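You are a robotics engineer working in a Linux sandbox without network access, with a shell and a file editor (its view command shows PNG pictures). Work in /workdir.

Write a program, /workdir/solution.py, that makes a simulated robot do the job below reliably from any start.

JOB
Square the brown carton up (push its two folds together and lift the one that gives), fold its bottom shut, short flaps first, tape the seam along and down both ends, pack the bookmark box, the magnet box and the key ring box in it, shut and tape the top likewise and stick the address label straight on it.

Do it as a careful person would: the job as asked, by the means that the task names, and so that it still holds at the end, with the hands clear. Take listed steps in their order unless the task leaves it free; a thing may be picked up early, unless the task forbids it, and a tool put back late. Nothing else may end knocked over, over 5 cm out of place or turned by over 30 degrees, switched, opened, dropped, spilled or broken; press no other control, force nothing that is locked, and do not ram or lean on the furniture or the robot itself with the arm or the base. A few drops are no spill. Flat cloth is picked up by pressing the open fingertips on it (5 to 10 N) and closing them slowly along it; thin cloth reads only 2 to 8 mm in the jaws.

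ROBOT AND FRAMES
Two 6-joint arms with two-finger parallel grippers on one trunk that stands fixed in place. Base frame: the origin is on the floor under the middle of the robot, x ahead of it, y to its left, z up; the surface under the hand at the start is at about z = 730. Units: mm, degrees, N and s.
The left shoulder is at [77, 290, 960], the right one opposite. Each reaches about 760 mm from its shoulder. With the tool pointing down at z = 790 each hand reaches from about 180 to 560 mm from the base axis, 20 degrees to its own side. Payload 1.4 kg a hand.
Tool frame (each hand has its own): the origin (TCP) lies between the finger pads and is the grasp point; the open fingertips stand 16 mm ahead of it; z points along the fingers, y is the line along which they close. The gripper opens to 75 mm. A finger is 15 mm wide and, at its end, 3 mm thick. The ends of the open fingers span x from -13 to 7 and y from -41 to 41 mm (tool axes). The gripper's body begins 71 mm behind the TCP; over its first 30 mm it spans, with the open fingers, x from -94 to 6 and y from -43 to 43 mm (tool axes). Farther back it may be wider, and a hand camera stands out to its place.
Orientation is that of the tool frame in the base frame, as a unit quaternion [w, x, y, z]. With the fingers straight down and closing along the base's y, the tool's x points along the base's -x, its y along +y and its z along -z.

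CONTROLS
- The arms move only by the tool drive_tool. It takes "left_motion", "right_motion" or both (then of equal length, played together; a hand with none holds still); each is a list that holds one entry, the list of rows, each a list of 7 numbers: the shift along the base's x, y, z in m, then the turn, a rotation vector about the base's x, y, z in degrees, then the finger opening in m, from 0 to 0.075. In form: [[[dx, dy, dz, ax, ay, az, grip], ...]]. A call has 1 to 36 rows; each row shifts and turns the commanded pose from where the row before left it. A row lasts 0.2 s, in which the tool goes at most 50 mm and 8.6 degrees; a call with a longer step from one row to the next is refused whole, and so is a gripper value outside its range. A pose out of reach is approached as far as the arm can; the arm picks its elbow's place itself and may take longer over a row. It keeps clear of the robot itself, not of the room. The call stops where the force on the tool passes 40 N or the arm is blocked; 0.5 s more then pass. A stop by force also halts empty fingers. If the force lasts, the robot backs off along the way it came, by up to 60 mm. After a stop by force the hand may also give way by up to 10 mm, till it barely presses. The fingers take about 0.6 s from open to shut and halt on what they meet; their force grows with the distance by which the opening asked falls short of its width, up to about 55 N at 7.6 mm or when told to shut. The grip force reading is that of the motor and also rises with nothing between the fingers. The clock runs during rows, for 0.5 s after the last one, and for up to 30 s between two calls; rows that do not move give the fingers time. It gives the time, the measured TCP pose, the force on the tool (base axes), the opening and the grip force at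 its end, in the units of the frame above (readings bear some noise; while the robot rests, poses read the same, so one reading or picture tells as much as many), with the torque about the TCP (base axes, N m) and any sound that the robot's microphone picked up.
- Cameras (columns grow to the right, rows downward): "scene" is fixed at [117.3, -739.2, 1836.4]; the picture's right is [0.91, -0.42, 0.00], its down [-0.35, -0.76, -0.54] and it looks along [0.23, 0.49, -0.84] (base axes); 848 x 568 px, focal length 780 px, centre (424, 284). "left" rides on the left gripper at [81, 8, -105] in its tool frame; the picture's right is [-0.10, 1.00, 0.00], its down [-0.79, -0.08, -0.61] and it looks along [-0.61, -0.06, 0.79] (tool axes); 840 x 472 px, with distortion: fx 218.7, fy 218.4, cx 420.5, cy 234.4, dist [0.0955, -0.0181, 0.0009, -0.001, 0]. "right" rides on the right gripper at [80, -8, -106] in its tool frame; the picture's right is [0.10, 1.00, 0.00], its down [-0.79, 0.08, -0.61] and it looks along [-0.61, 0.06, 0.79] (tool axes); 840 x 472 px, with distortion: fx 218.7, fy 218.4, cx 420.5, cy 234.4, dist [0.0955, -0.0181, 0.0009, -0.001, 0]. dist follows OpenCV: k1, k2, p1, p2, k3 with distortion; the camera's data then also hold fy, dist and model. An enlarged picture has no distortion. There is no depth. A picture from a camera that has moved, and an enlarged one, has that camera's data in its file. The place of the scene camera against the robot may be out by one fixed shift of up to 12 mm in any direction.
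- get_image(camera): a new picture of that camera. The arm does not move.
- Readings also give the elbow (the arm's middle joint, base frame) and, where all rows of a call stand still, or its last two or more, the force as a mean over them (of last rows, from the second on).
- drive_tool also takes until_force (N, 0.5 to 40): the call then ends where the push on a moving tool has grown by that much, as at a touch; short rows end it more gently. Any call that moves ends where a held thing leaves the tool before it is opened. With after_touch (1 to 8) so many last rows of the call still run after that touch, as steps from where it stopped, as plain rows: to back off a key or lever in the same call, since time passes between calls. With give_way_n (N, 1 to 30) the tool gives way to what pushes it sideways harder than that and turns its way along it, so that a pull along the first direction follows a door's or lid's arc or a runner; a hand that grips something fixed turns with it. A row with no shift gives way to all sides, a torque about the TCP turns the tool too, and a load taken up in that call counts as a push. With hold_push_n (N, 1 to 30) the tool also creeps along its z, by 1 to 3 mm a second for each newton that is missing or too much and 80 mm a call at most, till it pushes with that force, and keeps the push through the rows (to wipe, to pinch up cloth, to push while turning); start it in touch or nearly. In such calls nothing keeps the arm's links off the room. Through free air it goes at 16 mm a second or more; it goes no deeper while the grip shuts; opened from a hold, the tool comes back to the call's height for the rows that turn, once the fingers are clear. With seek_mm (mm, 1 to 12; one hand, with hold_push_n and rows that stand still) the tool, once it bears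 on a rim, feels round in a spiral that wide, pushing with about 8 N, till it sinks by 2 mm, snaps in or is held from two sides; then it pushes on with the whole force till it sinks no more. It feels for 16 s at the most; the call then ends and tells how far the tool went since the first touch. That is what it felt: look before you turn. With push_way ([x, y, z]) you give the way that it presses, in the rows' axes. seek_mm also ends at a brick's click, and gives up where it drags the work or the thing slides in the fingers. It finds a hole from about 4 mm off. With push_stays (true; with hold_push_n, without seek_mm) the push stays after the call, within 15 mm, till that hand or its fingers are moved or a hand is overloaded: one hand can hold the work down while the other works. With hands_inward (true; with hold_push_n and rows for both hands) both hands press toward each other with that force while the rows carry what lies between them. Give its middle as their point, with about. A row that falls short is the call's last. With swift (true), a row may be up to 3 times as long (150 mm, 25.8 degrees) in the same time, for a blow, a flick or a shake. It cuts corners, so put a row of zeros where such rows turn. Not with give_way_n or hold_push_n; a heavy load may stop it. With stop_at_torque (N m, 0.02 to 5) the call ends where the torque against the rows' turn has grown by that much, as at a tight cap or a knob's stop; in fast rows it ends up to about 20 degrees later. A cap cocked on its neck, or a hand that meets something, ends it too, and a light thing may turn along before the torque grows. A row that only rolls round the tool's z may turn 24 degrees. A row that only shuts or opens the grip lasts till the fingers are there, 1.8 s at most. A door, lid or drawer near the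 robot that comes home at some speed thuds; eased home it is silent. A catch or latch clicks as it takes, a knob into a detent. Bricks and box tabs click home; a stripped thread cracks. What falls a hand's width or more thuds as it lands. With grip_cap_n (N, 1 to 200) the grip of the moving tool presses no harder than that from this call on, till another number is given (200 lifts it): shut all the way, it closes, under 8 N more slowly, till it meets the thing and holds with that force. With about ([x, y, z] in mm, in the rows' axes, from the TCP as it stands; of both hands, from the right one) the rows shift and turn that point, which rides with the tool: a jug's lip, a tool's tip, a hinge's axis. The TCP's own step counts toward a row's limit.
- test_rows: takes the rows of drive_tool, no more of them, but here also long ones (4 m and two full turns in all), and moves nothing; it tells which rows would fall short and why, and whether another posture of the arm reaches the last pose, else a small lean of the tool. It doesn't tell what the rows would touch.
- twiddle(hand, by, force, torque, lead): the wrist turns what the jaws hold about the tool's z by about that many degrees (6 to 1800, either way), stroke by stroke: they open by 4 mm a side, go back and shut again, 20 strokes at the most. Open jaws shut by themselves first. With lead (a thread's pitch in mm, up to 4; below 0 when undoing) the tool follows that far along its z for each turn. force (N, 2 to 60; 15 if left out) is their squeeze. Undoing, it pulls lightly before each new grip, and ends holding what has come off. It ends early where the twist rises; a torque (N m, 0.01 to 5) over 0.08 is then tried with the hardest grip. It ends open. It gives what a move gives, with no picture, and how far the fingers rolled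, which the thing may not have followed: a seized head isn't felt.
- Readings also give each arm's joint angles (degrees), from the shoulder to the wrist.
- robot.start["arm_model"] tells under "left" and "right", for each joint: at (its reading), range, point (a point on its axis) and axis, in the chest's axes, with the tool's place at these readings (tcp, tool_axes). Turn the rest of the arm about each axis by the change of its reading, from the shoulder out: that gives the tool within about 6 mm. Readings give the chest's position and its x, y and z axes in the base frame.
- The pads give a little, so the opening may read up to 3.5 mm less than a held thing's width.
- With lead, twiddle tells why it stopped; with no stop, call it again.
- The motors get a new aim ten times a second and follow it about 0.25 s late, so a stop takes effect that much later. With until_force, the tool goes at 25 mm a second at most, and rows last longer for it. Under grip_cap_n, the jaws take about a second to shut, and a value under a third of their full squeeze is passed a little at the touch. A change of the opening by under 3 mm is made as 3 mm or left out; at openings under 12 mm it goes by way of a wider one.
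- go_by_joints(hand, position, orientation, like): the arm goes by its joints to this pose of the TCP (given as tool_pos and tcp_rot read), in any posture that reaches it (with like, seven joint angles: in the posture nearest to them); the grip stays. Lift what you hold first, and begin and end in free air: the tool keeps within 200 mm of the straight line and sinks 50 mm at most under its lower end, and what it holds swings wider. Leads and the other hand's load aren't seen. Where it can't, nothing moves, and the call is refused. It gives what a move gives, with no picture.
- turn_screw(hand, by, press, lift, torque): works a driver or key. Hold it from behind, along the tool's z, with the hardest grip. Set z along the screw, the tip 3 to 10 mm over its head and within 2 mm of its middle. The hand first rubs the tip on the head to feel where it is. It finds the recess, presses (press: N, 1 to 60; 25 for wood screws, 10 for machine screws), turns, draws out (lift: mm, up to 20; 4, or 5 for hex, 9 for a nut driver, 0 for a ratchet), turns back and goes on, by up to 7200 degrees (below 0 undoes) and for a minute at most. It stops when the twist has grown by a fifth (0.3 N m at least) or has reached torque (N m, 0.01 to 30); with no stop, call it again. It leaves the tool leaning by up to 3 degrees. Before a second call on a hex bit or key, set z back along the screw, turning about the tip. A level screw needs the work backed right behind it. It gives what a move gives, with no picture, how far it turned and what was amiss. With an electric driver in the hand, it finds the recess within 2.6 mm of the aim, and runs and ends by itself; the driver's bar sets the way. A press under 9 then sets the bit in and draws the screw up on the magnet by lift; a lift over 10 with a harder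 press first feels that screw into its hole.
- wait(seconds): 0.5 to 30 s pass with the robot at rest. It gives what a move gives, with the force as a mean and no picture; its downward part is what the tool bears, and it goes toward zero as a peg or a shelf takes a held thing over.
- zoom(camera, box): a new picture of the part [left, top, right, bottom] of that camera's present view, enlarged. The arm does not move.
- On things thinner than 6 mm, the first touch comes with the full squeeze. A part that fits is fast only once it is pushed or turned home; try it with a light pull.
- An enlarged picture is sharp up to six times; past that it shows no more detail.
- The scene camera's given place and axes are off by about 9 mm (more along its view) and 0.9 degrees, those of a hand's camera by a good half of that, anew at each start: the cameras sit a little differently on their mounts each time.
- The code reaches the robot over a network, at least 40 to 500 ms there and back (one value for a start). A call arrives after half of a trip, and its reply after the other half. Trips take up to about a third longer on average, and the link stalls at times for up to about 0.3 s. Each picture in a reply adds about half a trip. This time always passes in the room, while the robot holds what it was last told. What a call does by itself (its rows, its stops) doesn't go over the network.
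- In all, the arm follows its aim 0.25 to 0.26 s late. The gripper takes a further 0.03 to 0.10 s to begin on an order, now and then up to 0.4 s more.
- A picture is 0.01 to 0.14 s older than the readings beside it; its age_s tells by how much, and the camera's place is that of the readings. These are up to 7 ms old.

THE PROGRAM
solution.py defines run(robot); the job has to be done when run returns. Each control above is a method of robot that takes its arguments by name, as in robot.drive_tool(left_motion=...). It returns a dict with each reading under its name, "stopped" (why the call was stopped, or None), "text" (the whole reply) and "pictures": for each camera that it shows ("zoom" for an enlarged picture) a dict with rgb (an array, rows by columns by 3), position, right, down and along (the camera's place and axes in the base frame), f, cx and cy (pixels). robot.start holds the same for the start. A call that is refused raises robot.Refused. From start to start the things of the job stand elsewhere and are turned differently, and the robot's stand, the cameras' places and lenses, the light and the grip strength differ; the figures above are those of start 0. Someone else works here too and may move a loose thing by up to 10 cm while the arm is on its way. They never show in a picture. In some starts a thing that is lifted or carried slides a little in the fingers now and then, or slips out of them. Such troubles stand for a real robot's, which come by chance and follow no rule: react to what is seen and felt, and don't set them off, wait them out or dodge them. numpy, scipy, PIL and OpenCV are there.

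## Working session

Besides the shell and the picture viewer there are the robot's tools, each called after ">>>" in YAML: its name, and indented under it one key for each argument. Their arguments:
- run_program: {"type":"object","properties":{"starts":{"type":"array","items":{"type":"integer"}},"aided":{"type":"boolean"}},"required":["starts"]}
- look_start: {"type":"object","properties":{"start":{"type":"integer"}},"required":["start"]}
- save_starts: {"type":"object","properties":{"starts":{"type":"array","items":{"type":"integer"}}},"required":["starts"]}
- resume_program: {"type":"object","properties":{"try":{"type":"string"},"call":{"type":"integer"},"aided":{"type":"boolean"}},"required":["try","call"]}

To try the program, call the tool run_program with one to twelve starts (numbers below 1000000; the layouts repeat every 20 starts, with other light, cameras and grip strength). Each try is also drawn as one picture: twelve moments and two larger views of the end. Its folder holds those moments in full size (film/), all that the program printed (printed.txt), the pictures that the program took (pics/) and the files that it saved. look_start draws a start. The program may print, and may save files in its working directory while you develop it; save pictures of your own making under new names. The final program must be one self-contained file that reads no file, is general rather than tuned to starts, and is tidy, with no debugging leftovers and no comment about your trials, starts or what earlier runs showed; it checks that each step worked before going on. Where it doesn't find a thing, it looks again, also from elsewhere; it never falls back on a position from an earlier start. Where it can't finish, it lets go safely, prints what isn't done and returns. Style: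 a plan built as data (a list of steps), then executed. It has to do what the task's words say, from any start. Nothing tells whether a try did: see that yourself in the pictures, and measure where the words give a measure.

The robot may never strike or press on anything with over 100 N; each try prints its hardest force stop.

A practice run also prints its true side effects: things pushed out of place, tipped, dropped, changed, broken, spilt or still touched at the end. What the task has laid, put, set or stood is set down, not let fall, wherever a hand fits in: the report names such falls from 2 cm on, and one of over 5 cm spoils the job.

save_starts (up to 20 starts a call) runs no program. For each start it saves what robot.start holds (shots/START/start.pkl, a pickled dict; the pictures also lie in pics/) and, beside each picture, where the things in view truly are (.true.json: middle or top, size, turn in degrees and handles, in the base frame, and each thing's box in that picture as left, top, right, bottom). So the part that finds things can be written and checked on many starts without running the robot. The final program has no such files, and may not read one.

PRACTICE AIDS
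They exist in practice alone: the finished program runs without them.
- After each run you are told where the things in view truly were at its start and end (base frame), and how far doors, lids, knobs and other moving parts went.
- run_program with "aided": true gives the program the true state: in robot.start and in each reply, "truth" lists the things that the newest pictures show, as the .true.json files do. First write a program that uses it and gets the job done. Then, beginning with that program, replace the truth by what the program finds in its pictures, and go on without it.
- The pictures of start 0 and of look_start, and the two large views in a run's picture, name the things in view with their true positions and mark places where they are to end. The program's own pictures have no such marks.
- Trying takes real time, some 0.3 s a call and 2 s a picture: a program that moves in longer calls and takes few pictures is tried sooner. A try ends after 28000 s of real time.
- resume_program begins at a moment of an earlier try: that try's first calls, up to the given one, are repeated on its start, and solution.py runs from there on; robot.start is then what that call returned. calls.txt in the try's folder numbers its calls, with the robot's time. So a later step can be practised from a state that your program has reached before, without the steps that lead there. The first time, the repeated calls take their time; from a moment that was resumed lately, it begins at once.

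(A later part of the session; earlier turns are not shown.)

```bash
cd /workdir/dev; for f in ba ba2 ba3 ba4 u lay an t34; do echo "### $f"; cat $f.py; done
```

```text
### ba
from u import *
import pickle,sys,time
def axes(c): return np.column_stack([c['right'],c['down'],c['along']])
def ortho3(M):
    U,_,W=np.linalg.svd(M); return U@W
def to_px(c,d):
    z=np.maximum(d[...,2],1e-3); x,y=d[...,0]/z,d[...,1]/z
    if 'dist' in c:
        k1,k2,p1,p2,_=c['dist']; r2=x*x+y*y; r=np.minimum(r2,4.5); k=1+k1*r+k2*r*r
        x,y=x*k+2*p1*x*y+p2*(r+2*x*x),y*k+p1*(r+2*y*y)+2*p2*x*y
    return np.stack([c['cx']+c['f']*x,c['cy']+c.get('fy',c['f'])*y],-1)
HANDMASK=np.ones((472,840),'u1'); cv2.fillPoly(HANDMASK,[np.array([(330,185),(520,185),(690,330),(690,472),(150,472),(150,330)])],0)
cv2.fillPoly(HANDMASK,[np.array([(392,180),(452,180),(458,285),(385,285)])],1)
SIFT=cv2.SIFT_create(contrastThreshold=.02)
LEAF=unit([cs(20)[0],0,-cs(20)[1]])
def features(c,kind):
    M=ortho3(axes(c)); p=c['position']
    if kind==0: o=np.array([850.,450,730]); ex=np.array([0,-1.,0]); ey=np.array([-1.,0,0]); W,Hh=1150,700
    else: ex=np.array([0,-1.,0]); ey=np.cross(LEAF,ex); o=np.array([640.,250,730])-ey*380; W,Hh=900,440
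    u,v=np.meshgrid(np.arange(W,dtype='f4'),np.arange(Hh,dtype='f4'))
    P=o+u[...,None]*ex+v[...,None]*ey; d=(P-p)@M; uv=to_px(c,d).astype('f4')
    n=np.cross(ex,ey); dist=np.linalg.norm(d,axis=-1); ok=(d[...,2]>.42*dist)&(abs((o-p)@n)>.3*dist)
    g=cv2.cvtColor(c['rgb'],cv2.COLOR_RGB2GRAY); im=cv2.remap(g,uv[...,0],uv[...,1],cv2.INTER_CUBIC,borderMode=cv2.BORDER_REPLICATE)
    m=cv2.remap(HANDMASK if 'dist' in c else np.ones(g.shape,'u1'),uv[...,0],uv[...,1],cv2.INTER_NEAREST)*ok
    m=cv2.erode(m.astype('u1'),np.ones((9,9)))
    f=np.log(im.astype('f4')+8); f=np.clip(128+130*(f-cv2.GaussianBlur(f,(0,0),25)),0,255).astype('u1')
    K=SIFT.detect(f,m); K={(round(k.pt[0],1),round(k.pt[1],1)):k for k in K if 2.4<k.size<24}; K=sorted(K.values(),key=lambda k:-k.response)[:900]
    if len(K)<8: return None
    for k in K: k.angle=0
    K,D=SIFT.compute(f,K); xy=np.array([k.pt for k in K]); D=np.sqrt(D/D.sum(1,keepdims=True))
    d=(o+(xy[:,:1]-.25)*ex+(xy[:,1:]-.25)*ey-p)@M
    return xy,D,d/np.linalg.norm(d,axis=1,keepdims=True),f*m
def match(A,B):
    S=A[1]@B[1].T; j=S.argmax(1); i=np.arange(len(j)); best=S[i,j].copy(); mutual=S.argmax(0)[j]==i
    S[i,j]=0; ok=mutual&((1-best)<.72*(1-S.max(1)))&(np.linalg.norm(A[0]-B[0][j],axis=1)<140)
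    return i[ok],j[ok]
def load(run):
    fs=sorted(glob.glob(f'/workdir/runs/{run}/pics/*.png')); D=pickle.load(open(f'/workdir/runs/{run}/cal.pkl','rb'))
    hs=[f for f in fs if not os.path.basename(f).startswith('000') and ('left' in f or 'right' in f)]
    C=[pic(f) for f in hs]
    for c,d in zip(C,D): c.update(d); c['q']=np.array(d['r'][d['h']+'_joint angles'])[[0,1,3,4,5,6]]
    return C,[pic(f) for f in fs if 'zoom' in f]
if __name__=='__main__':
    run=sys.argv[1]; C,Z=load(run); t=time.time()
    F=[[features(c,k) for k in(0,1)] for c in C+Z]; print(time.time()-t,[[len(x[0]) if x else 0 for x in f] for f in F[:12]])
    M=[]
    for a in range(len(F)):
        for b in range(a):
            for k in(0,1):
                if F[a][k] is None or F[b][k] is None or b>=len(C): continue
                i,j=match(F[a][k],F[b][k])
                if len(i)<8: continue
                if k: _,ok=cv2.findHomography(F[a][k][0][i],F[b][k][0][j],cv2.RANSAC,2.); ok=ok.ravel()>0; i,j=i[ok],j[ok]
                if len(i)>=8+4*k: M.append((a,b,k,F[a][k][2][i],F[b][k][2][j]))
    print(time.time()-t,len(M),[sum(len(m[3]) for m in M if m[2]==k) for k in(0,1)])
    pickle.dump(M,open(f'/tmp/m_{run}.pkl','wb'))
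    save(np.vstack([np.hstack([cv2.resize(F[i][k][3],(575,350 if k==0 else 281)) if F[i][k] else np.zeros((350 if k==0 else 281,575),'u1') for i in(1,34,len(C)+4)]) for k in(0,1)])[...,None].repeat(3,2))
### ba2
from ba import *
import scipy.sparse as sp
def skewrot(w): return Rot.from_rotvec(w).as_matrix()
def resid(ca,a,cb,b,kind,leaf):
    t=cb-ca; na,nb=np.cross(t,a),np.cross(t,b)
    e=(na*b).sum(1)/np.sqrt((na*na).sum(1)+(nb*nb).sum(1)+1e-9)*1.41
    n=np.where(kind[:,None]==1,unit(LEAF+[0,leaf[0],leaf[1]]),[0,0,1.]); d0=np.where(kind==1,leaf[2],730)
    X=ca+a*((d0-(n*ca).sum(1))/(n*a).sum(1))[:,None]; v=X-cb; v/=np.linalg.norm(v,axis=1,keepdims=True)
    al=np.cross(nb,b); al/=np.linalg.norm(al,axis=1,keepdims=True)
    return np.stack([e,((v-b)*al).sum(1)],1)*218
def solve(run,table=True,fscale=False):
    C,Z=load(run); M=pickle.load(open(f'/tmp/m_{run}.pkl','rb')); N=len(C)+1
    A=np.concatenate([[min(m[0],N-1)]*len(m[3]) for m in M]); B=np.concatenate([[m[1]]*len(m[3]) for m in M]); kind=np.concatenate([[m[2]]*len(m[3]) for m in M])
    a=np.vstack([m[3] for m in M]); b=np.vstack([m[4] for m in M])
    P0=np.array([c['position'] for c in C+Z[:1]]); R0=np.array([ortho3(axes(c)) for c in C+Z[:1]])
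    x=np.zeros((N,6)); leaf=np.array([0,0,LEAF@[640,0,730]])
    def res(x,leaf,da=0,db=0):
        xa,xb=x+da,x+db
        Ra=skewrot(xa[:,3:]/200)@R0; Rb=skewrot(xb[:,3:]/200)@R0
        return resid((P0+xa[:,:3])[A],np.einsum('nij,nj->ni',Ra[A],a),(P0+xb[:,:3])[B],np.einsum('nij,nj->ni',Rb[B],b),kind,leaf)
    for it,s in enumerate([10,10,6,6,4,3,2,2,1.5,1.5,1,1,.7,.7,.5,.5,.5,.5,.4,.4,.4,.4]):
        r=res(x,leaf); Ja=[(res(x,leaf,da=e*1e-3)-r)/1e-3 for e in np.eye(6)]; Jb=[(res(x,leaf,db=e*1e-3)-r)/1e-3 for e in np.eye(6)]
        Jl=[(res(x,leaf+e*k)-r)/k for e,k in zip(np.eye(3),(1e-5,1e-5,1e-3))]
        w0=1/(1+(r[:,0]/s)**2)**2; w1=w0/(1+(r[:,1]/s/(4 if it<6 else 1))**2)**2*np.where(kind==1,it>=2,table and it>=10); w=np.sqrt(np.stack([w0,w1],1))
        vals=np.stack(Ja+Jb+Jl,-1)*w[...,None]; cols=np.hstack([A[:,None]*6+np.arange(6),B[:,None]*6+np.arange(6),np.tile(6*N+np.arange(3),(len(A),1))])
        J=sp.csr_matrix((vals.ravel(),(np.repeat(np.arange(2*len(A)),15),np.repeat(cols,2,0).ravel())),shape=(2*len(A),6*N+3))
        pr=np.r_[np.full(6*N,(max(s,1)/10)**2),1e-3,1e-3,1e-6]; Hm=(J.T@J).toarray()+np.diag(pr)
        d=-np.linalg.solve(Hm,J.T@(r*w).ravel()+pr*np.r_[x.ravel(),0,0,0]); x+=d[:-3].reshape(N,6); leaf+=d[-3:]
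    inl=abs(r[:,0])<1; print(run,'inl',inl.mean().round(2),'med',np.median(abs(r[inl]),0)*100,'leaf',unit(LEAF+[0,leaf[0],leaf[1]])*100,leaf[2],'scene',x[-1],'on table',(inl&(kind==0)&(abs(r[:,1])<1)).sum(),'on leaf',(inl&(kind==1)&(abs(r[:,1])<1)).sum())
    sd=np.sqrt(np.diag(np.linalg.inv(Hm)))[:-3].reshape(N,6)
    for i,c in enumerate(C): c['P']=P0[i]+x[i,:3]; c['R']=skewrot(x[i,3:]/200)@R0[i]; c['x']=x[i]; c['n']=(inl&((A==i)|(B==i))).sum(); c['H']=Hm[6*i:6*i+6,6*i:6*i+6]; del c['rgb']
    pickle.dump(C,open(f'/tmp/c_{run}.pkl','wb')); return C
if __name__=='__main__':
    for s in(7,11,15):
        C=solve(f'070_start{s}')
        if s==7:
            for c in C[:8]+C[30:38]: print(c['q'],c['n'],c['x'][:3],c['x'][3:]/200*57.3,np.sqrt(np.diag(np.linalg.inv(c['H']))))
### ba3
from ba import *
from scipy.optimize import least_squares
np.set_printoptions(precision=2)
def chain(h,q):
    s=1 if h=='right' else -1; A=[];P=[]
    R=Rz(s*q[0]); A.append(s*R[:,2]); P.append(BASE[h]); p=BASE[h]+R@[20,0,0]; A.append(R[:,1]); P.append(p)
    R=R@Ry(q[1]); p=p+R@[0,0,264]; A.append(R[:,1]); P.append(p)
    R=R@Ry(q[2]-90); p=p+R@[245,0,60]; A.append(R[:,1]); P.append(p)
    R=R@Ry(q[3]); p=p+R@[74,0,0]; A.append(-s*R[:,2]); P.append(p)
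    R=R@Rz(-s*(q[4]-90)); A.append(s*R[:,0]); P.append(p); R=R@Rx(s*q[5]); p=p+R@[166.3,0,-44]
    return np.array(A),np.array(P),p,R@T0
def grav(h,q):
    A,P,p,R=chain(h,q)
    m=[(1.3,(P[1]+P[2])/2,2),(.9,(P[2]+P[3])/2,3),(.45,(P[3]+P[4])/2,4),(.4,P[4],5),(.7,p+R@[-36,0,-95],6)]
    return np.array([sum(A[j]@np.cross((c-P[j])/1000,[0,0,-9.81*w]) for w,c,k in m if k>j) for j in range(6)])
def fit(run,use,show=False):
    C=[c for c in pickle.load(open(f'/tmp/c_{run}.pkl','rb')) if c['n']>350]
    for c in C:
        h=c['h']; p,R=fk(h,c['q']); r=c['r']; pr,Rr=np.array(r[h+'_tool_pos']),quat2R(r[h+'_tcp_rot'])
        c['mp']=Rr.T@(c['position']-pr); c['mR']=Rr.T@ortho3(axes(c)); c['g']=grav(h,c['q']); c['dir']=np.tanh((c['cmd']-c['q0'])/2)
        c['W']=np.linalg.cholesky(np.linalg.inv(np.linalg.inv(c['H'])+.1*np.eye(6))).T
    def res(x,raw=False):
        o=[]; G=rv(x[3:6]/10)
        for c in C:
            t=x[7:].reshape(2,6,6)[int(c['h']=='right')]
            q=c['q']+t[0]+('g' in use)*t[2]*c['g']+('s' in use)*t[3]*np.tanh(c['g']/.05)+('d' in use)*t[4]*c['dir']
            p,R=fk(c['h'],q); p=p+('b' in use)*t[5,:3]
            if 'b' in use: B=rv([t[5,3],t[5,4],0]); p=BASE[c['h']]+B@(p-BASE[c['h']]); R=B@R
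            P=p+R@(c['mp']+t[1,:3]); M=R@c['mR']@rv(t[1,3:]); O=np.array([400,0,800]); P=G@(P-O)*(1+x[6]/1000)+O+x[:3]; M=G@M
            e=np.r_[c['P']-P,Rot.from_matrix(c['R']@M.T).as_rotvec()*200]; o.append(e if raw else c['W']@e)
        if raw: return np.array(o)
        return np.r_[np.ravel(o),x[:7]/20,(x[7:].reshape(2,6,6)/np.array([[3]*6,[10,10,10,1,1,1],[2]*6,[1]*6,[1]*6,[5,5,5,1,1,1]])).ravel()]
    S=least_squares(res,np.zeros(79),method='lm'); e=res(S.x,True)
    print(run,use,len(C),'cost %.0f'%S.cost,'rms',np.sqrt((e**2).mean(0))*[1,1,1,.2865,.2865,.2865],'gauge',S.x[:7])
    if show:
        for k in(0,1):
            for n,t in zip(('off','cam','g','s','d','b'),S.x[7:].reshape(2,6,6)[k]):
                if n in('off','cam') or n in use: print('   ','LR'[k],n,t)
    return C,e
if __name__=='__main__':
    for s in(7,11,15):
        for use in sys.argv[1:]: fit(f'070_start{s}',use,use==sys.argv[-1])
### ba4
from ba3 import *
for s in(7,11,15):
    D=pickle.load(open(f'/workdir/runs/070_start{s}/cal.pkl','rb'))
    for h in('left','right'):
        C=[c for c in D if c['h']==h]; q=np.array([np.array(c['r'][h+'_joint angles'])[[0,1,3,4,5,6]] for c in C]); e=q-np.array([c['cmd'] for c in C])
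        g=np.array([grav(h,x) for x in q]); d=np.tanh(np.array([c['cmd']-c['q0'] for c in C])/2); o=[]
        for j in range(6):
            A=np.c_[np.ones(len(C)),g[:,j]-g[:,j].mean(),d[:,j]]; x=np.linalg.solve(A.T@A+np.diag([0,.01,0]),A.T@e[:,j]); o.append([*x,(e[:,j]-A@x).std()])
        o=np.array(o).T; pe=np.array([fk(h,a)[0]-fk(h,c['cmd'])[0] for a,c in zip(q,C)])
        print(s,h[0],'mean',o[0],'g',o[1],'dir',o[2],'res',o[3],'pos',pe.mean(0),pe.std(0))
print(g.mean(0),g.std(0))
### u
from kin import *
import json,cv2,glob,os
exec(open('/workdir/dev/cam.py').read())
def pic(f):
    c=json.load(open(f.replace('.png','.json'))); c={k:(np.array(v) if isinstance(v,list) else v) for k,v in c.items()}
    c['rgb']=cv2.imread(f)[...,::-1].copy(); return c
def ray(c,u,v):
    return unit(np.array(c['along'])+np.array(c['right'])*(u-c['cx'])/c['f']+np.array(c['down'])*(v-c['cy'])/c.get('fy',c['f']))
def atz(c,u,v,z):
    d=ray(c,u,v); return c['position']+d*(z-c['position'][2])/d[2]
def save(im,n='a'): cv2.imwrite(f'/workdir/w/{n}.png',np.ascontiguousarray(im[...,::-1]))
### lay
from u import *
import pickle
def truth(s):
    T={}
    for f in glob.glob(f'/workdir/shots/{s}/pics/*.true.json'):
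        for t in json.load(open(f))['things']: T[t['name']]=t
    if 'brown carton' not in T:
        for n,t in list(T.items()):
            if n=='brown carton inside': Q=Rz(t['yaw']+90); T['brown carton']=dict(centre=np.array(t['top'])+Q@[45,0,-81],yaw=t['yaw'])
    return T
def start(s):
    S=pickle.load(open(f'/workdir/shots/{s}/start.pkl','rb'))
    S['pictures']={n:{k:(np.array(v) if isinstance(v,list) else v) for k,v in c.items()} for n,c in S['pictures'].items()}
    return S
if __name__=='__main__':
  ims=[]
  for s in range(20):
    T=truth(s); c=start(s)['pictures']['scene']
    im=ortho(c,730,850,450,1200,780,3.)
    im=(255*(im/255.)**.75).astype('u1')
    px=lambda p:(int((450-p[1])/3),int((850-p[0])/3))
    for x in range(100,850,100): im[int((850-x)/3),::5]=255
    for y in range(-700,450,100): im[::5,int((450-y)/3)]=255
    if 'brown carton' in T:
      t=T['brown carton']; Q=Rz(t['yaw']+90)
      cv2.polylines(im,[np.array([px(t['centre']+Q@[a,b,0]) for a,b in((131,110),(131,-270),(-131,-270),(-131,110))])],True,(255,0,0),1)
    for n,col in(('bookmark box',(0,255,0)),('magnet box',(255,255,0)),('key ring box',(255,0,255)),('address label',(0,255,255))):
        if n in T:
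            t=T[n]; Q=Rz(t['yaw']); a,b=np.array(t['size'][:2])/2
            cv2.polylines(im,[np.array([px(t['centre']+Q@[i*a,j*b,0]) for i,j in((1,1),(1,-1),(-1,-1),(-1,1))])],True,col,1)
    cv2.putText(im,str(s),(3,18),0,.6,(255,255,255),2); ims.append(im)
  save(np.vstack([np.hstack(ims[i:i+4]) for i in range(0,20,4)]),'lay')
### an
from kin import *
import pickle,glob,os,sys
def recs(run=None):
    d=sorted(glob.glob('/workdir/runs/*'),key=os.path.getmtime)[-1] if run is None else glob.glob(f'/workdir/runs/{run}*')[0]
    f=open(glob.glob(d+'/**/rec.pkl',recursive=True)[0],'rb'); o=[]
    while True:
        try: o.append(pickle.load(f))
        except EOFError: return o
### t34
def run(robot):
    b=Bot(robot); rng=np.random.default_rng(1); obs=[box([500,0,760],np.eye(3),[400,700,32]),box([600,80,770],np.eye(3),[150,130,40]),leaflet(600)]
    travel(b,left=(V(200,520,1020),tool(55,20),75),right=(*PARK['right'],75)); b.look()
    for x in(170,400):
        for y in(70,200,330): b.look('scene',[x,y,x+300,y+201])
    D=[]
    for h in H:
        k=SIDE[h]; n=0; home=b.cmd[h]
        while n<30:
            p=V(rng.uniform(280,540),k*rng.uniform(-130,330),rng.uniform(810,960)); d=p-BASE[h]; az=np.degrees(np.arctan2(d[1],d[0]))
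            R=tool(az+rng.uniform(-70,70),rng.uniform(0,65),rng.uniform(-130,130))
            if slack(h,p,R,75,obs)<8 or (R@V(-.61,0,.79))[2]>-.3: continue
            q0=ik(h,*b.cmd[h])[0]; q1=ik(h,p,R)[0]
            if min(slack(h,*fk(h,q0+(q1-q0)*t),75,obs) for t in np.linspace(.1,1,10))<8: continue
            travel(b,**{h:(p,R)}); r=robot.get_image(camera=h); n+=1
            D.append(dict(h=h,q0=q0,cmd=q1,r={k:v for k,v in b.r.items() if k!='pictures'},r2={k:v for k,v in r.items() if k!='pictures'}))
        b.go({h:(V(*b.cmd[h][0][:2],max(b.cmd[h][0][2],b.cmd[h][0][2])),)}); travel(b,**{h:(V(330,k*250,980),tool(0,25))}); travel(b,**{h:home})
    pickle.dump(D,open('cal.pkl','wb'))
```

View /workdir/w/lay.png

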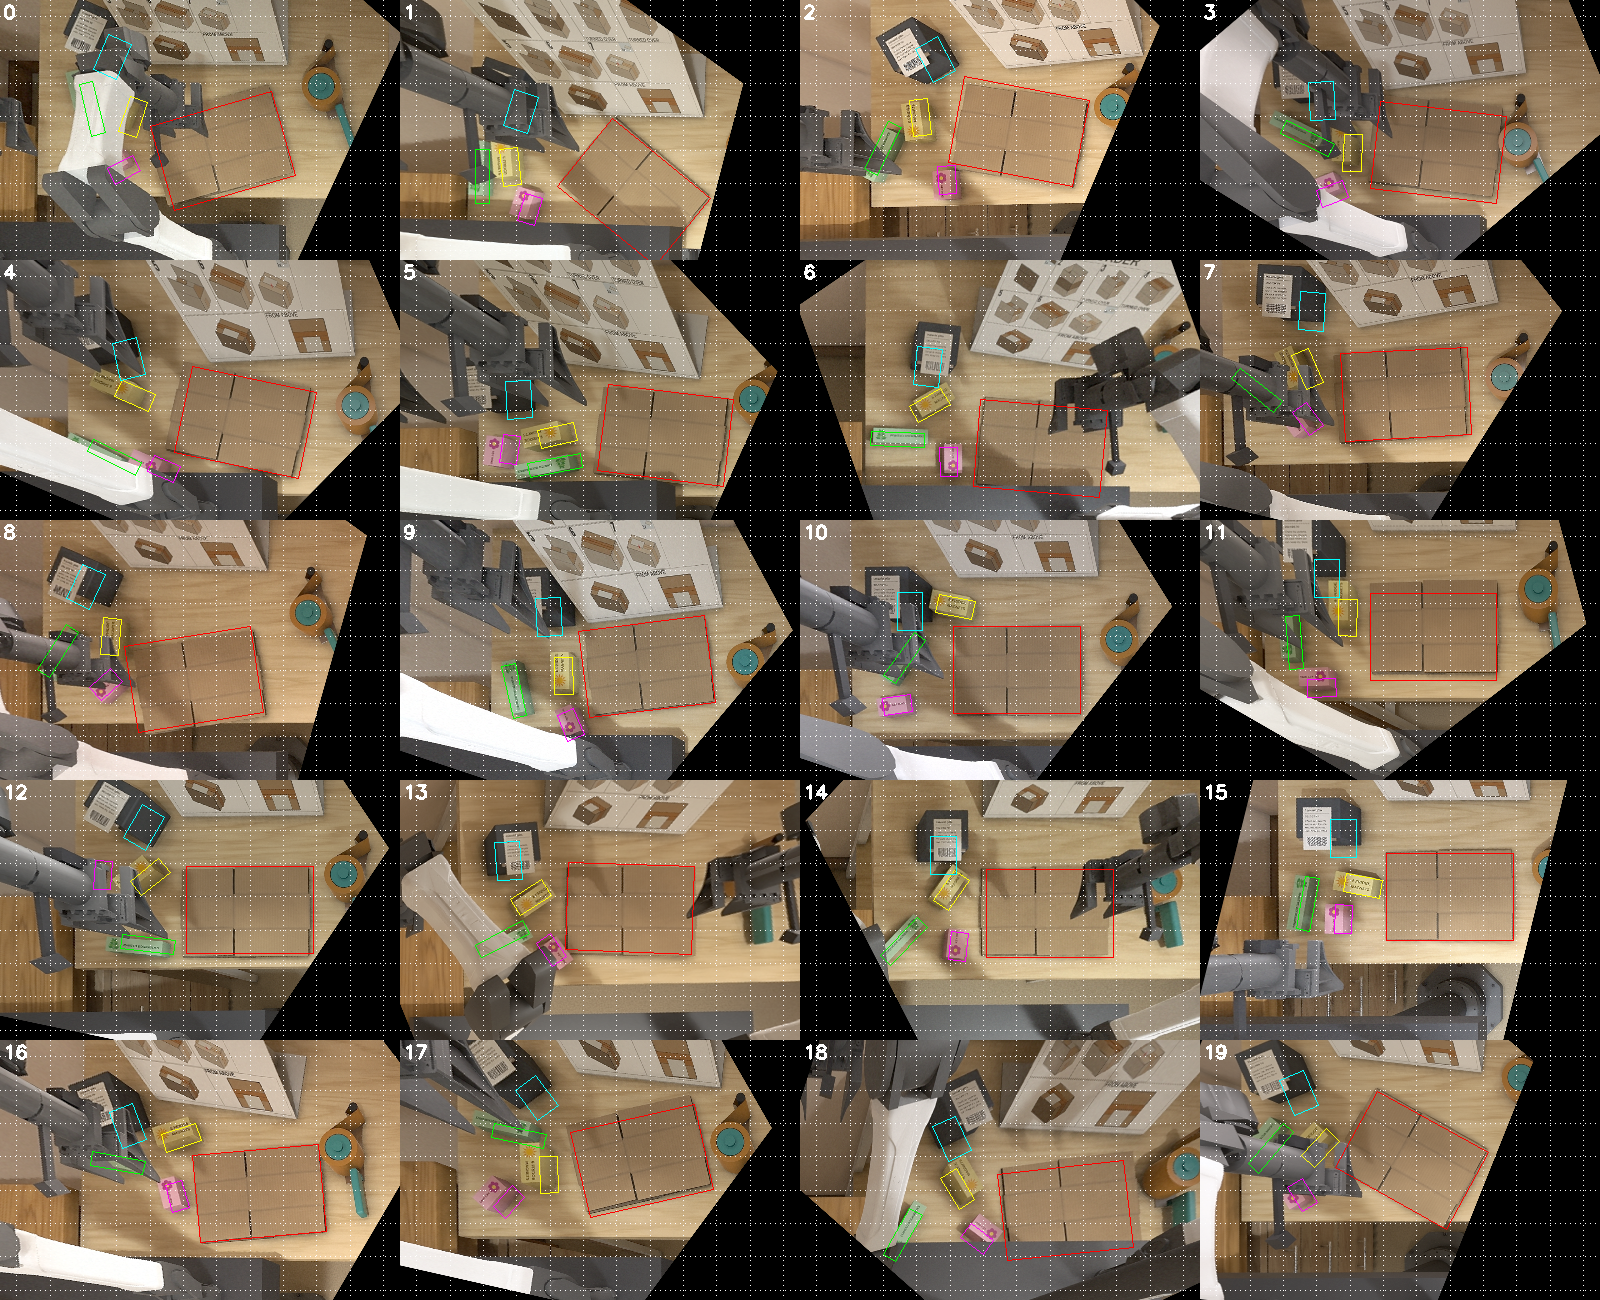

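```bash
cd /workdir; ls runs | tr '\n' ' '; ls runs/016_start7 runs/070_start7; f=$(find runs/016_start7 -name solution.py); sed -n '/^def cframe/,$p' $f; sed -n '/^def square/,$p' $f | tail -5;  cat runs/016_start7/log.txt | cut -c1-200; sed -n '/^def run/,$p' runs/015_start7/solution.py; cat runs/015_start7/log.txt | cut -c1-200 | head -30
```

```text
002_start3 003_start10 004_start10 005_start10 006_start10 007_start10 008_start10 009_start10 010_start10 011_start10 012_start7 013_start7 014_start10 015_start7 016_start7 017_start7 018_start7 019_start7 020_start7 021_start7 022_start7 023_start7 024_start7 025_start7 026_start7 027_start7 028_start7 029_start7 030_start7 031_start7 032_start7 033_start7 034_start7 035_start7 036_start7 037_start7 038_start7 039_start7 040_start7 041_start7 042_start7 043_start7 044_start7 045_start7 046_start7 047_start7 048_start7 049_start7 050_start7 051_start7 052_start7 053_start7 054_start7 055_start7 056_start7 057_start7 058_start7 059_start7 060_start7 061_start7 062_start7 063_start7 064_start7 065_start7 066_start7 067_start7 068_start7 069_start7 070_start11 070_start15 070_start7 runs/016_start7:
calls.txt
film
film.png
log.txt
pics
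printed.txt
rec.pkl
solution.py

runs/070_start7:
cal.pkl
calls.txt
film
film.png
log.txt
pics
printed.txt
rec.pkl
solution.py
def cframe(b):
    t=b.truth['brown carton']; Q=Rz(t['yaw']+90); return V(*t['centre'][:2],730)+Q@[0,110,0],Q
def arc(th): t=np.radians(th); return V(0,160*(1-np.cos(t)),160*np.sin(t))
def crack(b):
    A,Q=cframe(b)
    RL=Q@Ry(-27)@tool(-90); RR=Q@Rx(22)@tool(0)
    pl=A+Q@[-144,-125,0]-RL@TIP; pr=A+Q@[-55,-392,0]-RR@TIP
    b.go(dict(left=(pl+[0,0,150],RL,0),right=(pr+[0,0,150],RR,0)),dict(left=(pl+[0,0,15],),right=(pr+[0,0,15],)),tag='over')
    touch(b,'right'); shift(b,'right',[0,0,2])
    touch(b,'left'); shift(b,'left',[0,0,7]); shift(b,'left',[20,0,0],v=4)
    touch(b,'left'); p,R=b.pose('left'); b.go(dict(left=loaded('left',p+[0,0,-1],R,[0,0,-16])))
    b.go(dict(right=(b.cmd['right'][0]+[-2,18,0],)),v=3,tag='right in')
    p0=b.cmd['right'][0]
    b.go(*[dict(right=(p0+Q@(arc(th)+[-4,5,0]),)) for th in(5,10,15,20,25,30,35)],v=6,tag='crack')
    b.go(*[dict(right=(p0+Q@(arc(th)+[-4,0,0]),)) for th in(30,25,20,15,10)],dict(right=(p0+Q@[0,-20,15],)),v=8,tag='back')
    shift(b,'left',[-10,0,60],tag='free')
def square(b):
    A,Q=cframe(b); th0=b.truth['left wall']['now']
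    RL=Q@Rx(-30)@tool(0); RR=Q@Rx(40)@tool(0)
    L=A+Q@[0,10,0]; C=A+Q@[0,-380,3.4]
    def right(th,pre):
        t=np.radians(th); d=unit([0,220+160*np.cos(t),-160*np.sin(t)])
        depth=np.interp(th,[10,50,90,120],[17,14,10,7])
        return (C+Q@(arc(th)+pre*d)-RR@[3,0,16-depth],RR,18)
    p=right(th0,-22)[0]
    b.go(dict(left=(L+[0,0,70]-RL@TIP,RL),right=(p+[0,0,60],RR,18)),dict(left=(L+[0,0,15]-RL@TIP,),right=(p,)),tag='folds')
    touch(b,'left'); shift(b,'left',[0,0,-1.5])
    for th in(th0,15,30,45,60,75,88):
        b.go(dict(right=right(th,np.interp(th,[10,90],[22,14]))),v=8,tag=f'th{th}')
        if th==30 and b.truth['left wall']['now']<15: b.look(); return
    b.go(dict(right=(b.cmd['right'][0]+[0,0,-4],)),tag='press')
    b.go(dict(left=(b.cmd['left'][0]+[0,25,15],)),dict(left=(b.cmd['left'][0]+[0,150,170],)),tag='left off')
    for th in(100,110,122):
        b.go(dict(right=right(th,np.interp(th,[90,120],[14,6]))),v=8,tag=f'th{th}')
    b.look('left')
    for th in(105,92):
        b.go(dict(right=right(th,0)),v=8,tag=f'back{th}')
    b.go(dict(right=(b.cmd['right'][0]+[0,-60,60],)),tag='off')
def run(robot):
    b=Bot(robot); b.look('left');b.look('right')
    square(b)
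    b.wait(3); b.show('w'); b.wait(20); b.show('w'); b.look('right');b.look()
    b.go(dict(right=(b.cmd['right'][0]+[0,-60,60],)),tag='off')
def run(robot):
    b=Bot(robot); b.look('left');b.look('right')
    square(b)
    b.wait(3); b.show('w'); b.wait(20); b.show('w'); b.look('right');b.look()
#3 folds t=33 L[446.6  39.6 760.4] F[-0.6  1.2  1.3] g0 R[ 460.5 -375.2  760.8] F[-1.   0.   3.2] g18 in[404.0, -90.0, 814.0] y-88 w6 b:0,-0,-0,-0 t:0,-0,?,0
  >> None 4 stopped in row 6 (left hand): the force on the tool changed by as much as was asked; the commanded pose now lies on the row's line, as far along as the tool got
#6 th9.1 t=38 R[ 460.8 -345.9  750.6] F[ 2.1 -8.5  0.7] g19 in[405.0, -78.0, 813.0] y-87 w2 b:0,-0,-0,-0 t:0,-0,0,0
#7 th15 t=39 R[ 462.2 -343.6  763.9] F[ 1.1 -9.7  0.9] g19 in[405.0, -77.0, 813.0] y-87 w7 b:0,-0,-0,-0 t:0,-0,0,0
#8 th30 t=41 R[ 462.5 -333.6  801. ] F[ 3.5 -9.3  1.7] g20 in[405.0, -77.0, 813.0] y-87 w20 b:0,-0,-0,-0 t:0,-0,0,0
#9 th45 t=42 R[ 460.8 -314.3  834.6] F[  1.3 -13.1   5.5] g20 in[405.0, -76.0, 813.0] y-87 w34 b:0,-0,-0,-0 t:0,-0,0,0
#10 th60 t=44 R[ 458.7 -283.2  866. ] F[  3.9 -16.4  15.6] g20 in[405.0, -76.0, 814.0] y-87 w50 b:0,-0,-0,-0 t:0,-0,0,0
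#11 th75 t=46 R[ 455.8 -223.6  897.3] F[ 3.  -6.  13.6] g20 in[405.0, -77.0, 814.0] y-87 w78 b:0,-0,-0,-0 t:0,-0,0,0
#12 th88 t=48 R[ 454.1 -186.8  902.6] F[ 3.8 -1.7  7.5] g18 in[405.0, -77.0, 815.0] y-87 w93 b:0,-0,-0,-0 t:0,-0,0,0
#13 press t=48 R[ 453.8 -185.9  901.4] F[ 2.  -0.9  9. ] g18 in[405.0, -77.0, 815.0] y-87 w94 b:0,-0,-0,-0 t:0,-0,0,0
#14 left off t=51 L[445.3 187.2 911.3] F[ 0.1 -0.2 -0.1] g0 in[405.0, -76.0, 813.0] y-87 w93 b:0,-0,-0,-0 t:0,-0,0,0
  >> th100 15 stopped in row 4 (right hand): the held thing left the tool; the commanded pose is now the measured one
#15 th100 t=53 R[ 451.7 -156.3  901.6] F[-0.8 -1.4  1.2] g18 in[405.0, -74.0, 813.0] y-87 w103 b:0,-0,-0,-0 t:0,-0,0,0
#16 th110 t=54 R[ 452.  -135.7  892.8] F[0.6 0.9 6.4] g18 in[405.0, -74.0, 813.0] y-87 w112 b:0,-0,-0,-0 t:0,-0,0,0
#17 th122 t=56 R[ 450.7 -109.3  878.9] F[-2.   0.2  3.3] g18 in[405.0, -74.0, 813.0] y-87 w123 b:0,-0,0,-0 t:0,-0,0,0
#19 back105 t=58 R[ 452.9 -155.5  898.7] F[-0.2  1.3  4. ] g18 in[405.0, -75.0, 813.0] y-87 w106 b:0,-0,0,-0 t:0,-0,0,0
#20 back92 t=60 R[ 454.2 -193.   904. ] F[-2.4 -0.8  3.7] g18 in[405.0, -75.0, 813.0] y-87 w92 b:0,-0,0,-0 t:0,-0,0,0
#21 off t=61 R[ 456.2 -257.3  957.3] F[-2.1  0.8 -1.2] g18 in[405.0, -75.0, 813.0] y-87 w62 b:0,-0,0,-0 t:0,-0,0,0
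#22 w t=65 L[445.4 187.3 911. ] F[ 0.   0.4 -0.1] g0 R[ 456.4 -257.2  957.5] F[-1.7  1.1  0.2] g18 in[405.0, -75.0, 813.0] y-87 w62 b:0,-0,0,-0 t:0,-0,0,0
#23 w t=86 L[445.4 187.3 911. ] F[ 0.  -0.5  0.1] g0 R[ 456.4 -257.2  957.5] F[-2.   0.3 -1.3] g18 in[405.0, -75.0, 813.0] y-87 w62 b:0,-0,0,-0 t:0,-0,0,0
def run(robot):
    b=Bot(robot); b.look('left');b.look('right')
    crack(b)
    A,Q=cframe(b); th0=b.truth['left wall']['now']
    RL=lambda t:Q@Rx(-t)@tool(0); RR=lambda t:Q@Rx(t)@tool(0)
    L=A+Q@[0,10,0]; C=A+Q@[0,-385,0]
    b.go(dict(left=(L+[0,0,70]-RL(25)@TIP,RL(25)),right=(C+Q@[0,-8,40]-RR(22)@TIP,RR(22))),dict(left=(L+[0,0,15]-RL(25)@TIP,),right=(C+Q@[0,-8,160*np.sin(np.radians(th0))-6]-RR(22)@TIP,)),tag='folds')
    touch(b,'left'); L=b.pose('left')[0]+b.pose('left')[1]@TIP+[0,0,-1.5]
    for th in(th0,12,20,30,45,60,75,90,105,120):
        tl=np.interp(th,[45,110],[25,58]); tr=np.interp(th,[10,60],[22,35])
        b.go(dict(left=(L-RL(tl)@TIP,RL(tl)),right=(C+Q@(arc(th)+[0,20,-6 if th<50 else -10])-RR(tr)@TIP,RR(tr))),v=6,tag=f'th{th}')
        if th in(60,120): b.zoom_at(A+Q@[0,-110,70],250)
        if th==30 and b.truth['left wall']['now']<15: b.look(); return
    for th in(105,90,75,60):
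        b.go(dict(right=(C+Q@(arc(th)+[0,0,-10])-RR(tr)@TIP,RR(tr))),v=8,tag=f'back{th}')
    b.wait(3); b.show('w'); b.wait(20); b.show('w'); b.look()
#3 over t=7 L[ 292.6 -117.   761.4] F[-0.9  0.   0.1] g0 R[ 404.4 -379.7  762.3] F[-0.3 -0.4  0.4] g0 in[399.0, -92.0, 813.0] y-87 w2 b:0,-0,0,0 t:0,-0,0,0
  >> None 4 stopped in row 7 (right hand): the force on the tool changed by as much as was asked; the commanded pose now lies on the row's line, as far along as the tool got
  >> None 6 stopped in row 6 (left hand): the force on the tool changed by as much as was asked; the commanded pose now lies on the row's line, as far along as the tool got
  >> None 9 stopped in row 3 (left hand): the force on the tool changed by as much as was asked; the commanded pose now lies on the row's line, as far along as the tool got
#11 right in t=19 R[ 404.1 -370.7  744.9] F[ 1.8 -5.6  6. ] g0 in[405.0, -91.0, 814.0] y-88 w2 b:0,-0,-0,0 t:0,-0,0,0
#12 crack t=24 R[ 403.4 -343.5  830.3] F[ 1.9 -4.8  0.3] g0 in[405.0, -91.0, 814.0] y-88 w34 b:0,-0,0,0 t:0,-0,0,0
#13 back t=27 R[ 404.4 -383.7  760.3] F[-1.8  1.   0.5] g0 in[405.0, -91.0, 814.0] y-88 w9 b:0,-0,-0,-0 t:0,-0,0,0
#14 free t=29 L[ 289.  -114.1  787.9] F[ 0.5 -2.3 -0.1] g0 in[404.0, -91.0, 814.0] y-88 w9 b:0,-0,-0,-0 t:0,-0,0,0
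#15 folds t=33 L[448.5  39.4 758.8] F[ 0.3 -0.5  0.9] g0 R[ 460.3 -379.3  763.3] F[-1.4  0.1  0.3] g0 in[404.0, -91.0, 814.0] y-88 w9 b:0,-0,-0,-0 t:0,-0,0,0
  >> None 16 stopped in row 6 (left hand): the force on the tool changed by as much as was asked; the commanded pose now lies on the row's line, as far along as the tool got
#17 th9.1 t=36 L[448.5  37.1 745.7] F[0.1 1.  2.1] g0 R[ 459.1 -354.3  761.3] F[ 1.6 -3.7 -0.4] g0 in[404.0, -79.0, 814.0] y-88 w9 b:0,-0,-0,-0 t:0,-0,0,0
#18 th12 t=37 L[448.5  37.1 745.7] F[-1.4  0.6  2.4] g0 R[ 459.6 -353.5  767.5] F[-1.  -0.9 -0.6] g0 in[404.0, -80.0, 813.0] y-88 w11 b:0,-0,-0,-0 t:0,-0,0,0
#19 th20 t=39 L[448.5  37.2 745.7] F[-1.3  1.8  3.6] g0 R[ 459.2 -349.6  787.1] F[ 0.7 -1.1 -1.3] g0 in[404.0, -79.0, 815.0] y-88 w17 b:0,-0,-0,-0 t:0,-0,0,0
#20 th30 t=41 L[448.5  37.3 745.7] F[-1.9  1.   2.3] g0 R[ 458.2 -341.5  812.5] F[ 0.8 -3.7 -0.4] g0 in[404.0, -76.0, 817.0] y-88 w23 b:0,-0,-0,-0 t:0,-0,0,0
#21 th45 t=43 L[448.4  37.4 745.7] F[-0.9  0.9  3.6] g0 R[ 458.4 -317.3  844. ] F[ 1.8 -4.5 -0.3] g0 in[404.0, -80.0, 814.0] y-88 w41 b:0,-0,-0,-0 t:0,-0,0,0
#22 th60 t=45 L[448.7  40.5 744.9] F[1.9 1.1 0. ] g0 R[ 457.4 -281.5  867.1] F[-0.2 -1.7  0.7] g0 in[404.0, -79.0, 814.0] y-88 w58 b:0,-0,-0,-0 t:0,-0,0,0
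#24 th75 t=47 L[448.4  42.1 743.9] F[1.  1.4 3.3] g0 R[ 455.2 -240.5  883.2] F[ 1.5 -1.7  0.8] g0 in[404.0, -71.0, 824.0] y-87 w65 b:0,-0,-0,-0 t:0,-0,0,0
#25 th90 t=49 L[452.1  42.2 743.3] F[-0.3 -0.8  3.3] g0 R[ 453.  -199.1  891.7] F[ 1.8 -2.1  0.5] g0 in[403.0, -47.0, 849.0] y-88 w61 b:0,-0,-0,-0 t:0,0,0,0
#26 th105 t=51 L[450.7  40.8 754.5] F[-5.   5.4 16.8] g0 R[ 450.9 -156.7  885.7] F[ 0.7 -1.7  0.4] g0 in[387.0, -16.0, 873.0] y-91 w42 b:0,-0,-0,-0 t:0,1,0,0
#27 th120 t=53 L[451.   40.7 758.8] F[-3.9  5.2 19.7] g0 R[ 450.9 -116.2  872.2] F[ 0.8 -0.3  2. ] g0 in[377.0, 9.0, 880.0] y-98 w36 b:0,-0,0,-0 t:0,1,0,0
#29 back105 t=56 R[ 453.2 -175.1  885.2] F[ 0.   0.  -0.1] g0 in[382.0, -19.0, 875.0] y-94 w33 b:0,-0,0,-0 t:0,1,0,0
#30 back90 t=58 R[ 455.2 -217.1  892. ] F[ 1.3 -0.2 -0.9] g0 in[384.0, -33.0, 869.0] y-93 w33 b:0,-0,0,-0 t:0,1,0,0
#31 back75 t=59 R[ 455.5 -257.5  887. ] F[-2.3  0.3  0. ] g0 in[394.0, -33.0, 848.0] y-92 w33 b:0,-0,0,-0 t:0,3,0,-1
#32 back60 t=61 R[ 459.1 -294.8  870.2] F[-1.7  1.   0.2] g0 in[396.0, -50.0, 832.0] y-89 w33 b:0,-0,0,-0 t:0,1,0,-1
#33 w t=65 L[451.8  39.5 759.3] F[-2.1  2.7 17.3] g0 R[ 459.1 -294.8  870.3] F[-2.4 -0.3 -0.3] g0 in[396.0, -50.0, 832.0] y-89 w33 b:0,-0,0,-0 t:0,1,0,-1
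#34 w t=86 L[452.1  39.1 759.3] F[-2.4  2.7 16.4] g0 R[ 459.1 -294.8  870.3] F[-1.9  0.2 -0.1] g0 in[396.0, -51.0, 832.0] y-89 w33 b:0,-0,0,-0 t:0,1,0,-1
```

```bash
cd /workdir/dev; python3 - <<'E'
from an import *
R=recs('067')
r=R[5][0]; print(r.keys()); print(r['text'])
import json
from lay import *
T=truth(7)
for k,v in T.items(): print(k,v)
S=start(7); print({k:(v if k!='rgb' else v.shape) for k,v in S['pictures']['left'].items()})
print(S.keys())
E
cat cam.py; head -20 ../runs/070_start7/calls.txt
```

```text
dict_keys(['stopped', 'text', 'time_s', 'left_tool_pos', 'left_tcp_rot', 'left_contact_force', 'left_torque', 'left_finger_gap', 'left_finger_force', 'left_joint angles', 'left_elbow', 'right_tool_pos', 'right_tcp_rot', 'right_contact_force', 'right_torque', 'right_finger_gap', 'right_finger_force', 'right_joint angles', 'right_elbow', "left joints allow a turn about the tool's z of", 'chest position', 'chest axes', 'truth'])
time_s: 371.9
left_tool_pos: [333.2, -168.3, 976.5]
left_tcp_rot: [0.179, 0.028, 0.899, -0.398]
left_contact_force: [-1.2, 1.5, -1.4]
left_torque: [-0.01, 0.07, -0.02]
left_finger_gap: 3.0
left_finger_force: 28.4
left_joint angles: [52.4, 24.8, 0.0, 92.4, 12.0, 78.1, 54.5]
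left_elbow: [140.0, 195.8, 1199.9]
right_tool_pos: [172.4, -541.6, 1022.3]
right_tcp_rot: [0.148, 0.523, 0.834, -0.095]
right_contact_force: [-0.6, -0.4, 0.0]
right_torque: [-0.02, -0.04, -0.02]
right_finger_gap: 0.0
right_finger_force: 40.9
right_joint angles: [-65.0, -9.7, 0.0, 103.7, 65.7, 90.0, -0.7]
right_elbow: [50.1, -277.9, 1220.0]
left joints allow a turn about the tool's z of: [170.0, -60.0]
chest position: [0.1, -0.0, 959.9]
chest axes: [[1.0, 0.0, 0.0], [0.0, 1.0, 0.0], [0.0, 0.0, 1.0]]
brown carton {'name': 'brown carton', 'centre': [443.0, -89.0, 732.0], 'size': [220.0, 101.0, 4.0], 'yaw': -87.0, 'tilt': 0, 'foot_top_z': [730.0, 733.0], 'box': [90, 229, 226, 270]}
bookmark box {'name': 'bookmark box', 'centre': [459.0, 279.0, 742.0], 'size': [160.0, 42.0, 24.0], 'yaw': 51.0, 'tilt': 0, 'foot_top_z': [730.0, 754.0], 'box': [292, 224, 381, 274]}
brown carton inside {'name': 'brown carton inside', 'top': [399.0, -92.0, 813.0], 'size': [208.0, 148.0], 'yaw': -87.0}
magnet box {'name': 'magnet box', 'centre': [523.0, 127.0, 746.0], 'size': [110.0, 55.0, 32.0], 'yaw': 24.0, 'tilt': 0, 'foot_top_z': [730.0, 762.0], 'box': [241, 254, 307, 302]}
key ring box {'name': 'key ring box', 'centre': [373.0, 126.0, 744.0], 'size': [85.0, 52.0, 28.0], 'yaw': -145.0, 'tilt': 0, 'foot_top_z': [730.0, 758.0], 'box': [194, 195, 272, 250]}
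address label {'name': 'address label', 'centre': [695.0, 114.0, 805.0], 'size': [76.0, 114.0, 0.0], 'yaw': -94.0, 'tilt': 0, 'foot_top_z': [804.0, 806.0]}
brown carton left bottom flap {'name': 'brown carton left bottom flap', 'centre': [354.0, -64.0, 738.0], 'handles': [[323.0, -92.0, 739.0]], 'moves': 'turns', 'axis': [0.06, -1.0, 0.03], 'pivot': [395.0, -62.0, 738.0], 'now': 0.0, 'shut_open': [90.0, 0.0], 'box': [44, 193, 182, 247]}
brown carton front bottom flap {'name': 'brown carton front bottom flap', 'centre': [352.0, -94.0, 732.0], 'handles': [[318.0, -61.0, 732.0]], 'moves': 'turns', 'axis': [-0.06, 1.0, 0.0], 'pivot': [393.0, -92.0, 732.0], 'now': 0.0, 'shut_open': [90.0, 0.0], 'box': [17, 189, 182, 243]}
brown carton left wall {'name': 'brown carton left wall', 'centre': [441.0, -59.0, 738.0], 'moves': 'turns', 'axis': [-1.0, -0.06, 0.0], 'pivot': [446.0, -139.0, 739.0], 'now': 2.0, 'shut_open': [90.0, 0.0], 'box': [95, 232, 223, 281]}
brown carton back bottom flap {'name': 'brown carton back bottom flap', 'centre': [361.0, -254.0, 741.0], 'handles': [[331.0, -292.0, 741.0]], 'moves': 'turns', 'axis': [0.06, -1.0, 0.0], 'pivot': [402.0, -252.0, 741.0], 'now': 0.0, 'shut_open': [90.0, 0.0], 'box': [-21, 206, 92, 259]}
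brown carton right bottom flap {'name': 'brown carton right bottom flap', 'centre': [367.0, -284.0, 735.0], 'handles': [[333.0, -260.0, 734.0]], 'moves': 'turns', 'axis': [-0.06, 1.0, -0.03], 'pivot': [408.0, -282.0, 735.0], 'now': -0.0, 'shut_open': [90.0, 0.0]}
brown carton back wall {'name': 'brown carton back wall', 'centre': [452.0, -249.0, 741.0], 'moves': 'turns', 'axis': [-1.0, -0.06, 0.0], 'pivot': [459.0, -359.0, 739.0], 'now': 178.0, 'shut_open': [90.0, 0.0], 'box': [-10, 244, 148, 293]}
brown carton left top flap {'name': 'brown carton left top flap', 'centre': [529.0, -54.0, 738.0], 'handles': [[561.0, -52.0, 738.0]], 'moves': 'turns', 'axis': [-0.06, 1.0, -0.03], 'pivot': [488.0, -56.0, 738.0], 'now': 0.0, 'shut_open': [90.0, 0.0], 'box': [145, 268, 247, 303]}
brown carton front top flap {'name': 'brown carton front top flap', 'centre': [534.0, -84.0, 732.0], 'handles': [[567.0, -82.0, 732.0]], 'moves': 'turns', 'axis': [0.06, -1.0, 0.0], 'pivot': [494.0, -86.0, 732.0], 'now': 0.0, 'shut_open': [90.0, 0.0], 'box': [147, 268, 250, 294]}
brown carton right wall {'name': 'brown carton right wall', 'centre': [454.0, -279.0, 735.0], 'moves': 'turns', 'axis': [-1.0, -0.06, 0.0], 'pivot': [450.0, -199.0, 733.0], 'now': 2.0, 'shut_open': [90.0, 0.0]}
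chipboard gift tag {'name': 'chipboard gift tag', 'centre': [170.0, 690.0, 761.0], 'size': [120.0, 76.0, 2.0], 'yaw': 6.0, 'tilt': 0, 'foot_top_z': [760.0, 762.0], 'box': [584, -13, 701, 98]}
{'position': array([ 173.2,  476.8, 1073.4]), 'right': array([0.1, 1. , 0. ]), 'down': array([ 0.8, -0.1,  0.6]), 'along': array([ 0.6, -0. , -0.8]), 'f': 218.7, 'cx': 420.5, 'cy': 234.4, 'fy': 218.4, 'dist': array([ 0.1, -0. ,  0. , -0. ,  0. ]), 'model': 'radial', 'age_s': 0.024, 'rgb': (472, 840, 3)}
dict_keys(['stopped', 'text', 'time_s', 'left_tool_pos', 'left_tcp_rot', 'left_contact_force', 'left_torque', 'left_finger_gap', 'left_finger_force', 'left_joint angles', 'left_elbow', 'right_tool_pos', 'right_tcp_rot', 'right_contact_force', 'right_torque', 'right_finger_gap', 'right_finger_force', 'right_joint angles', 'right_elbow', 'chest position', 'chest axes', 'pictures', 'arm_model'])
def project(c,P):
    d=np.asarray(P,float)-c['position']; z=d@np.asarray(c['along']); zz=np.maximum(z,1e-3)
    x=(d@np.asarray(c['right']))/zz; y=(d@np.asarray(c['down']))/zz
    if c.get('dist') is not None:
        k1,k2,p1,p2,k3=c['dist']; r2=np.minimum(x*x+y*y,4.5); k=1+k1*r2+k2*r2*r2
        x,y=x*k+2*p1*x*y+p2*(r2+2*x*x),y*k+p1*(r2+2*y*y)+2*p2*x*y
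    return np.stack([c['cx']+c['f']*x,c['cy']+c.get('fy',c['f'])*y],-1),z
def ortho(c,z=730,x0=800,y0=400,W=1200,Hh=750,res=1.):
    u,v=np.meshgrid(np.arange(int(W/res)),np.arange(int(Hh/res)))
    P=np.stack([x0-v*res,y0-u*res,np.full(u.shape,float(z))],-1)
    uv,d=project(c,P); uv[d<10]=-100
    return cv2.remap(c['rgb'],uv[...,0].astype('f4'),uv[...,1].astype('f4'),cv2.INTER_LINEAR)
1 3.5 s drive_tool
2 3.7 s get_image
3 4.0 s zoom
4 4.2 s zoom
5 4.4 s zoom
6 4.7 s zoom
7 4.9 s zoom
8 5.2 s zoom
9 7.7 s drive_tool
10 7.9 s get_image
11 10.7 s drive_tool
12 10.8 s get_image
13 15.0 s drive_tool
14 15.1 s get_image
15 16.7 s drive_tool
16 16.8 s get_image
17 19.2 s drive_tool
18 19.4 s get_image
19 22.5 s drive_tool
20 22.7 s get_image
```

```bash
cd /workdir; ls runs/070_start11/pics | head -30 | tr '\n' ' '; dev/Z left,right 2 1 "4:64:10" 070_start11
```

```text
000_left.json 000_left.png 000_right.json 000_right.png 000_scene.json 000_scene.png 002_scene.json 002_scene.png 003_zoom.json 003_zoom.png 004_zoom.json 004_zoom.png 005_zoom.json 005_zoom.png 006_zoom.json 006_zoom.png 007_zoom.json 007_zoom.png 008_zoom.json 008_zoom.png 010_left.json 010_left.png 013_left.json 013_left.png 015_left.json 015_left.png 018_left.json 018_left.png 020_left.json 020_left.png /workdir/runs/070_start11 6 (1696, 1428)
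```

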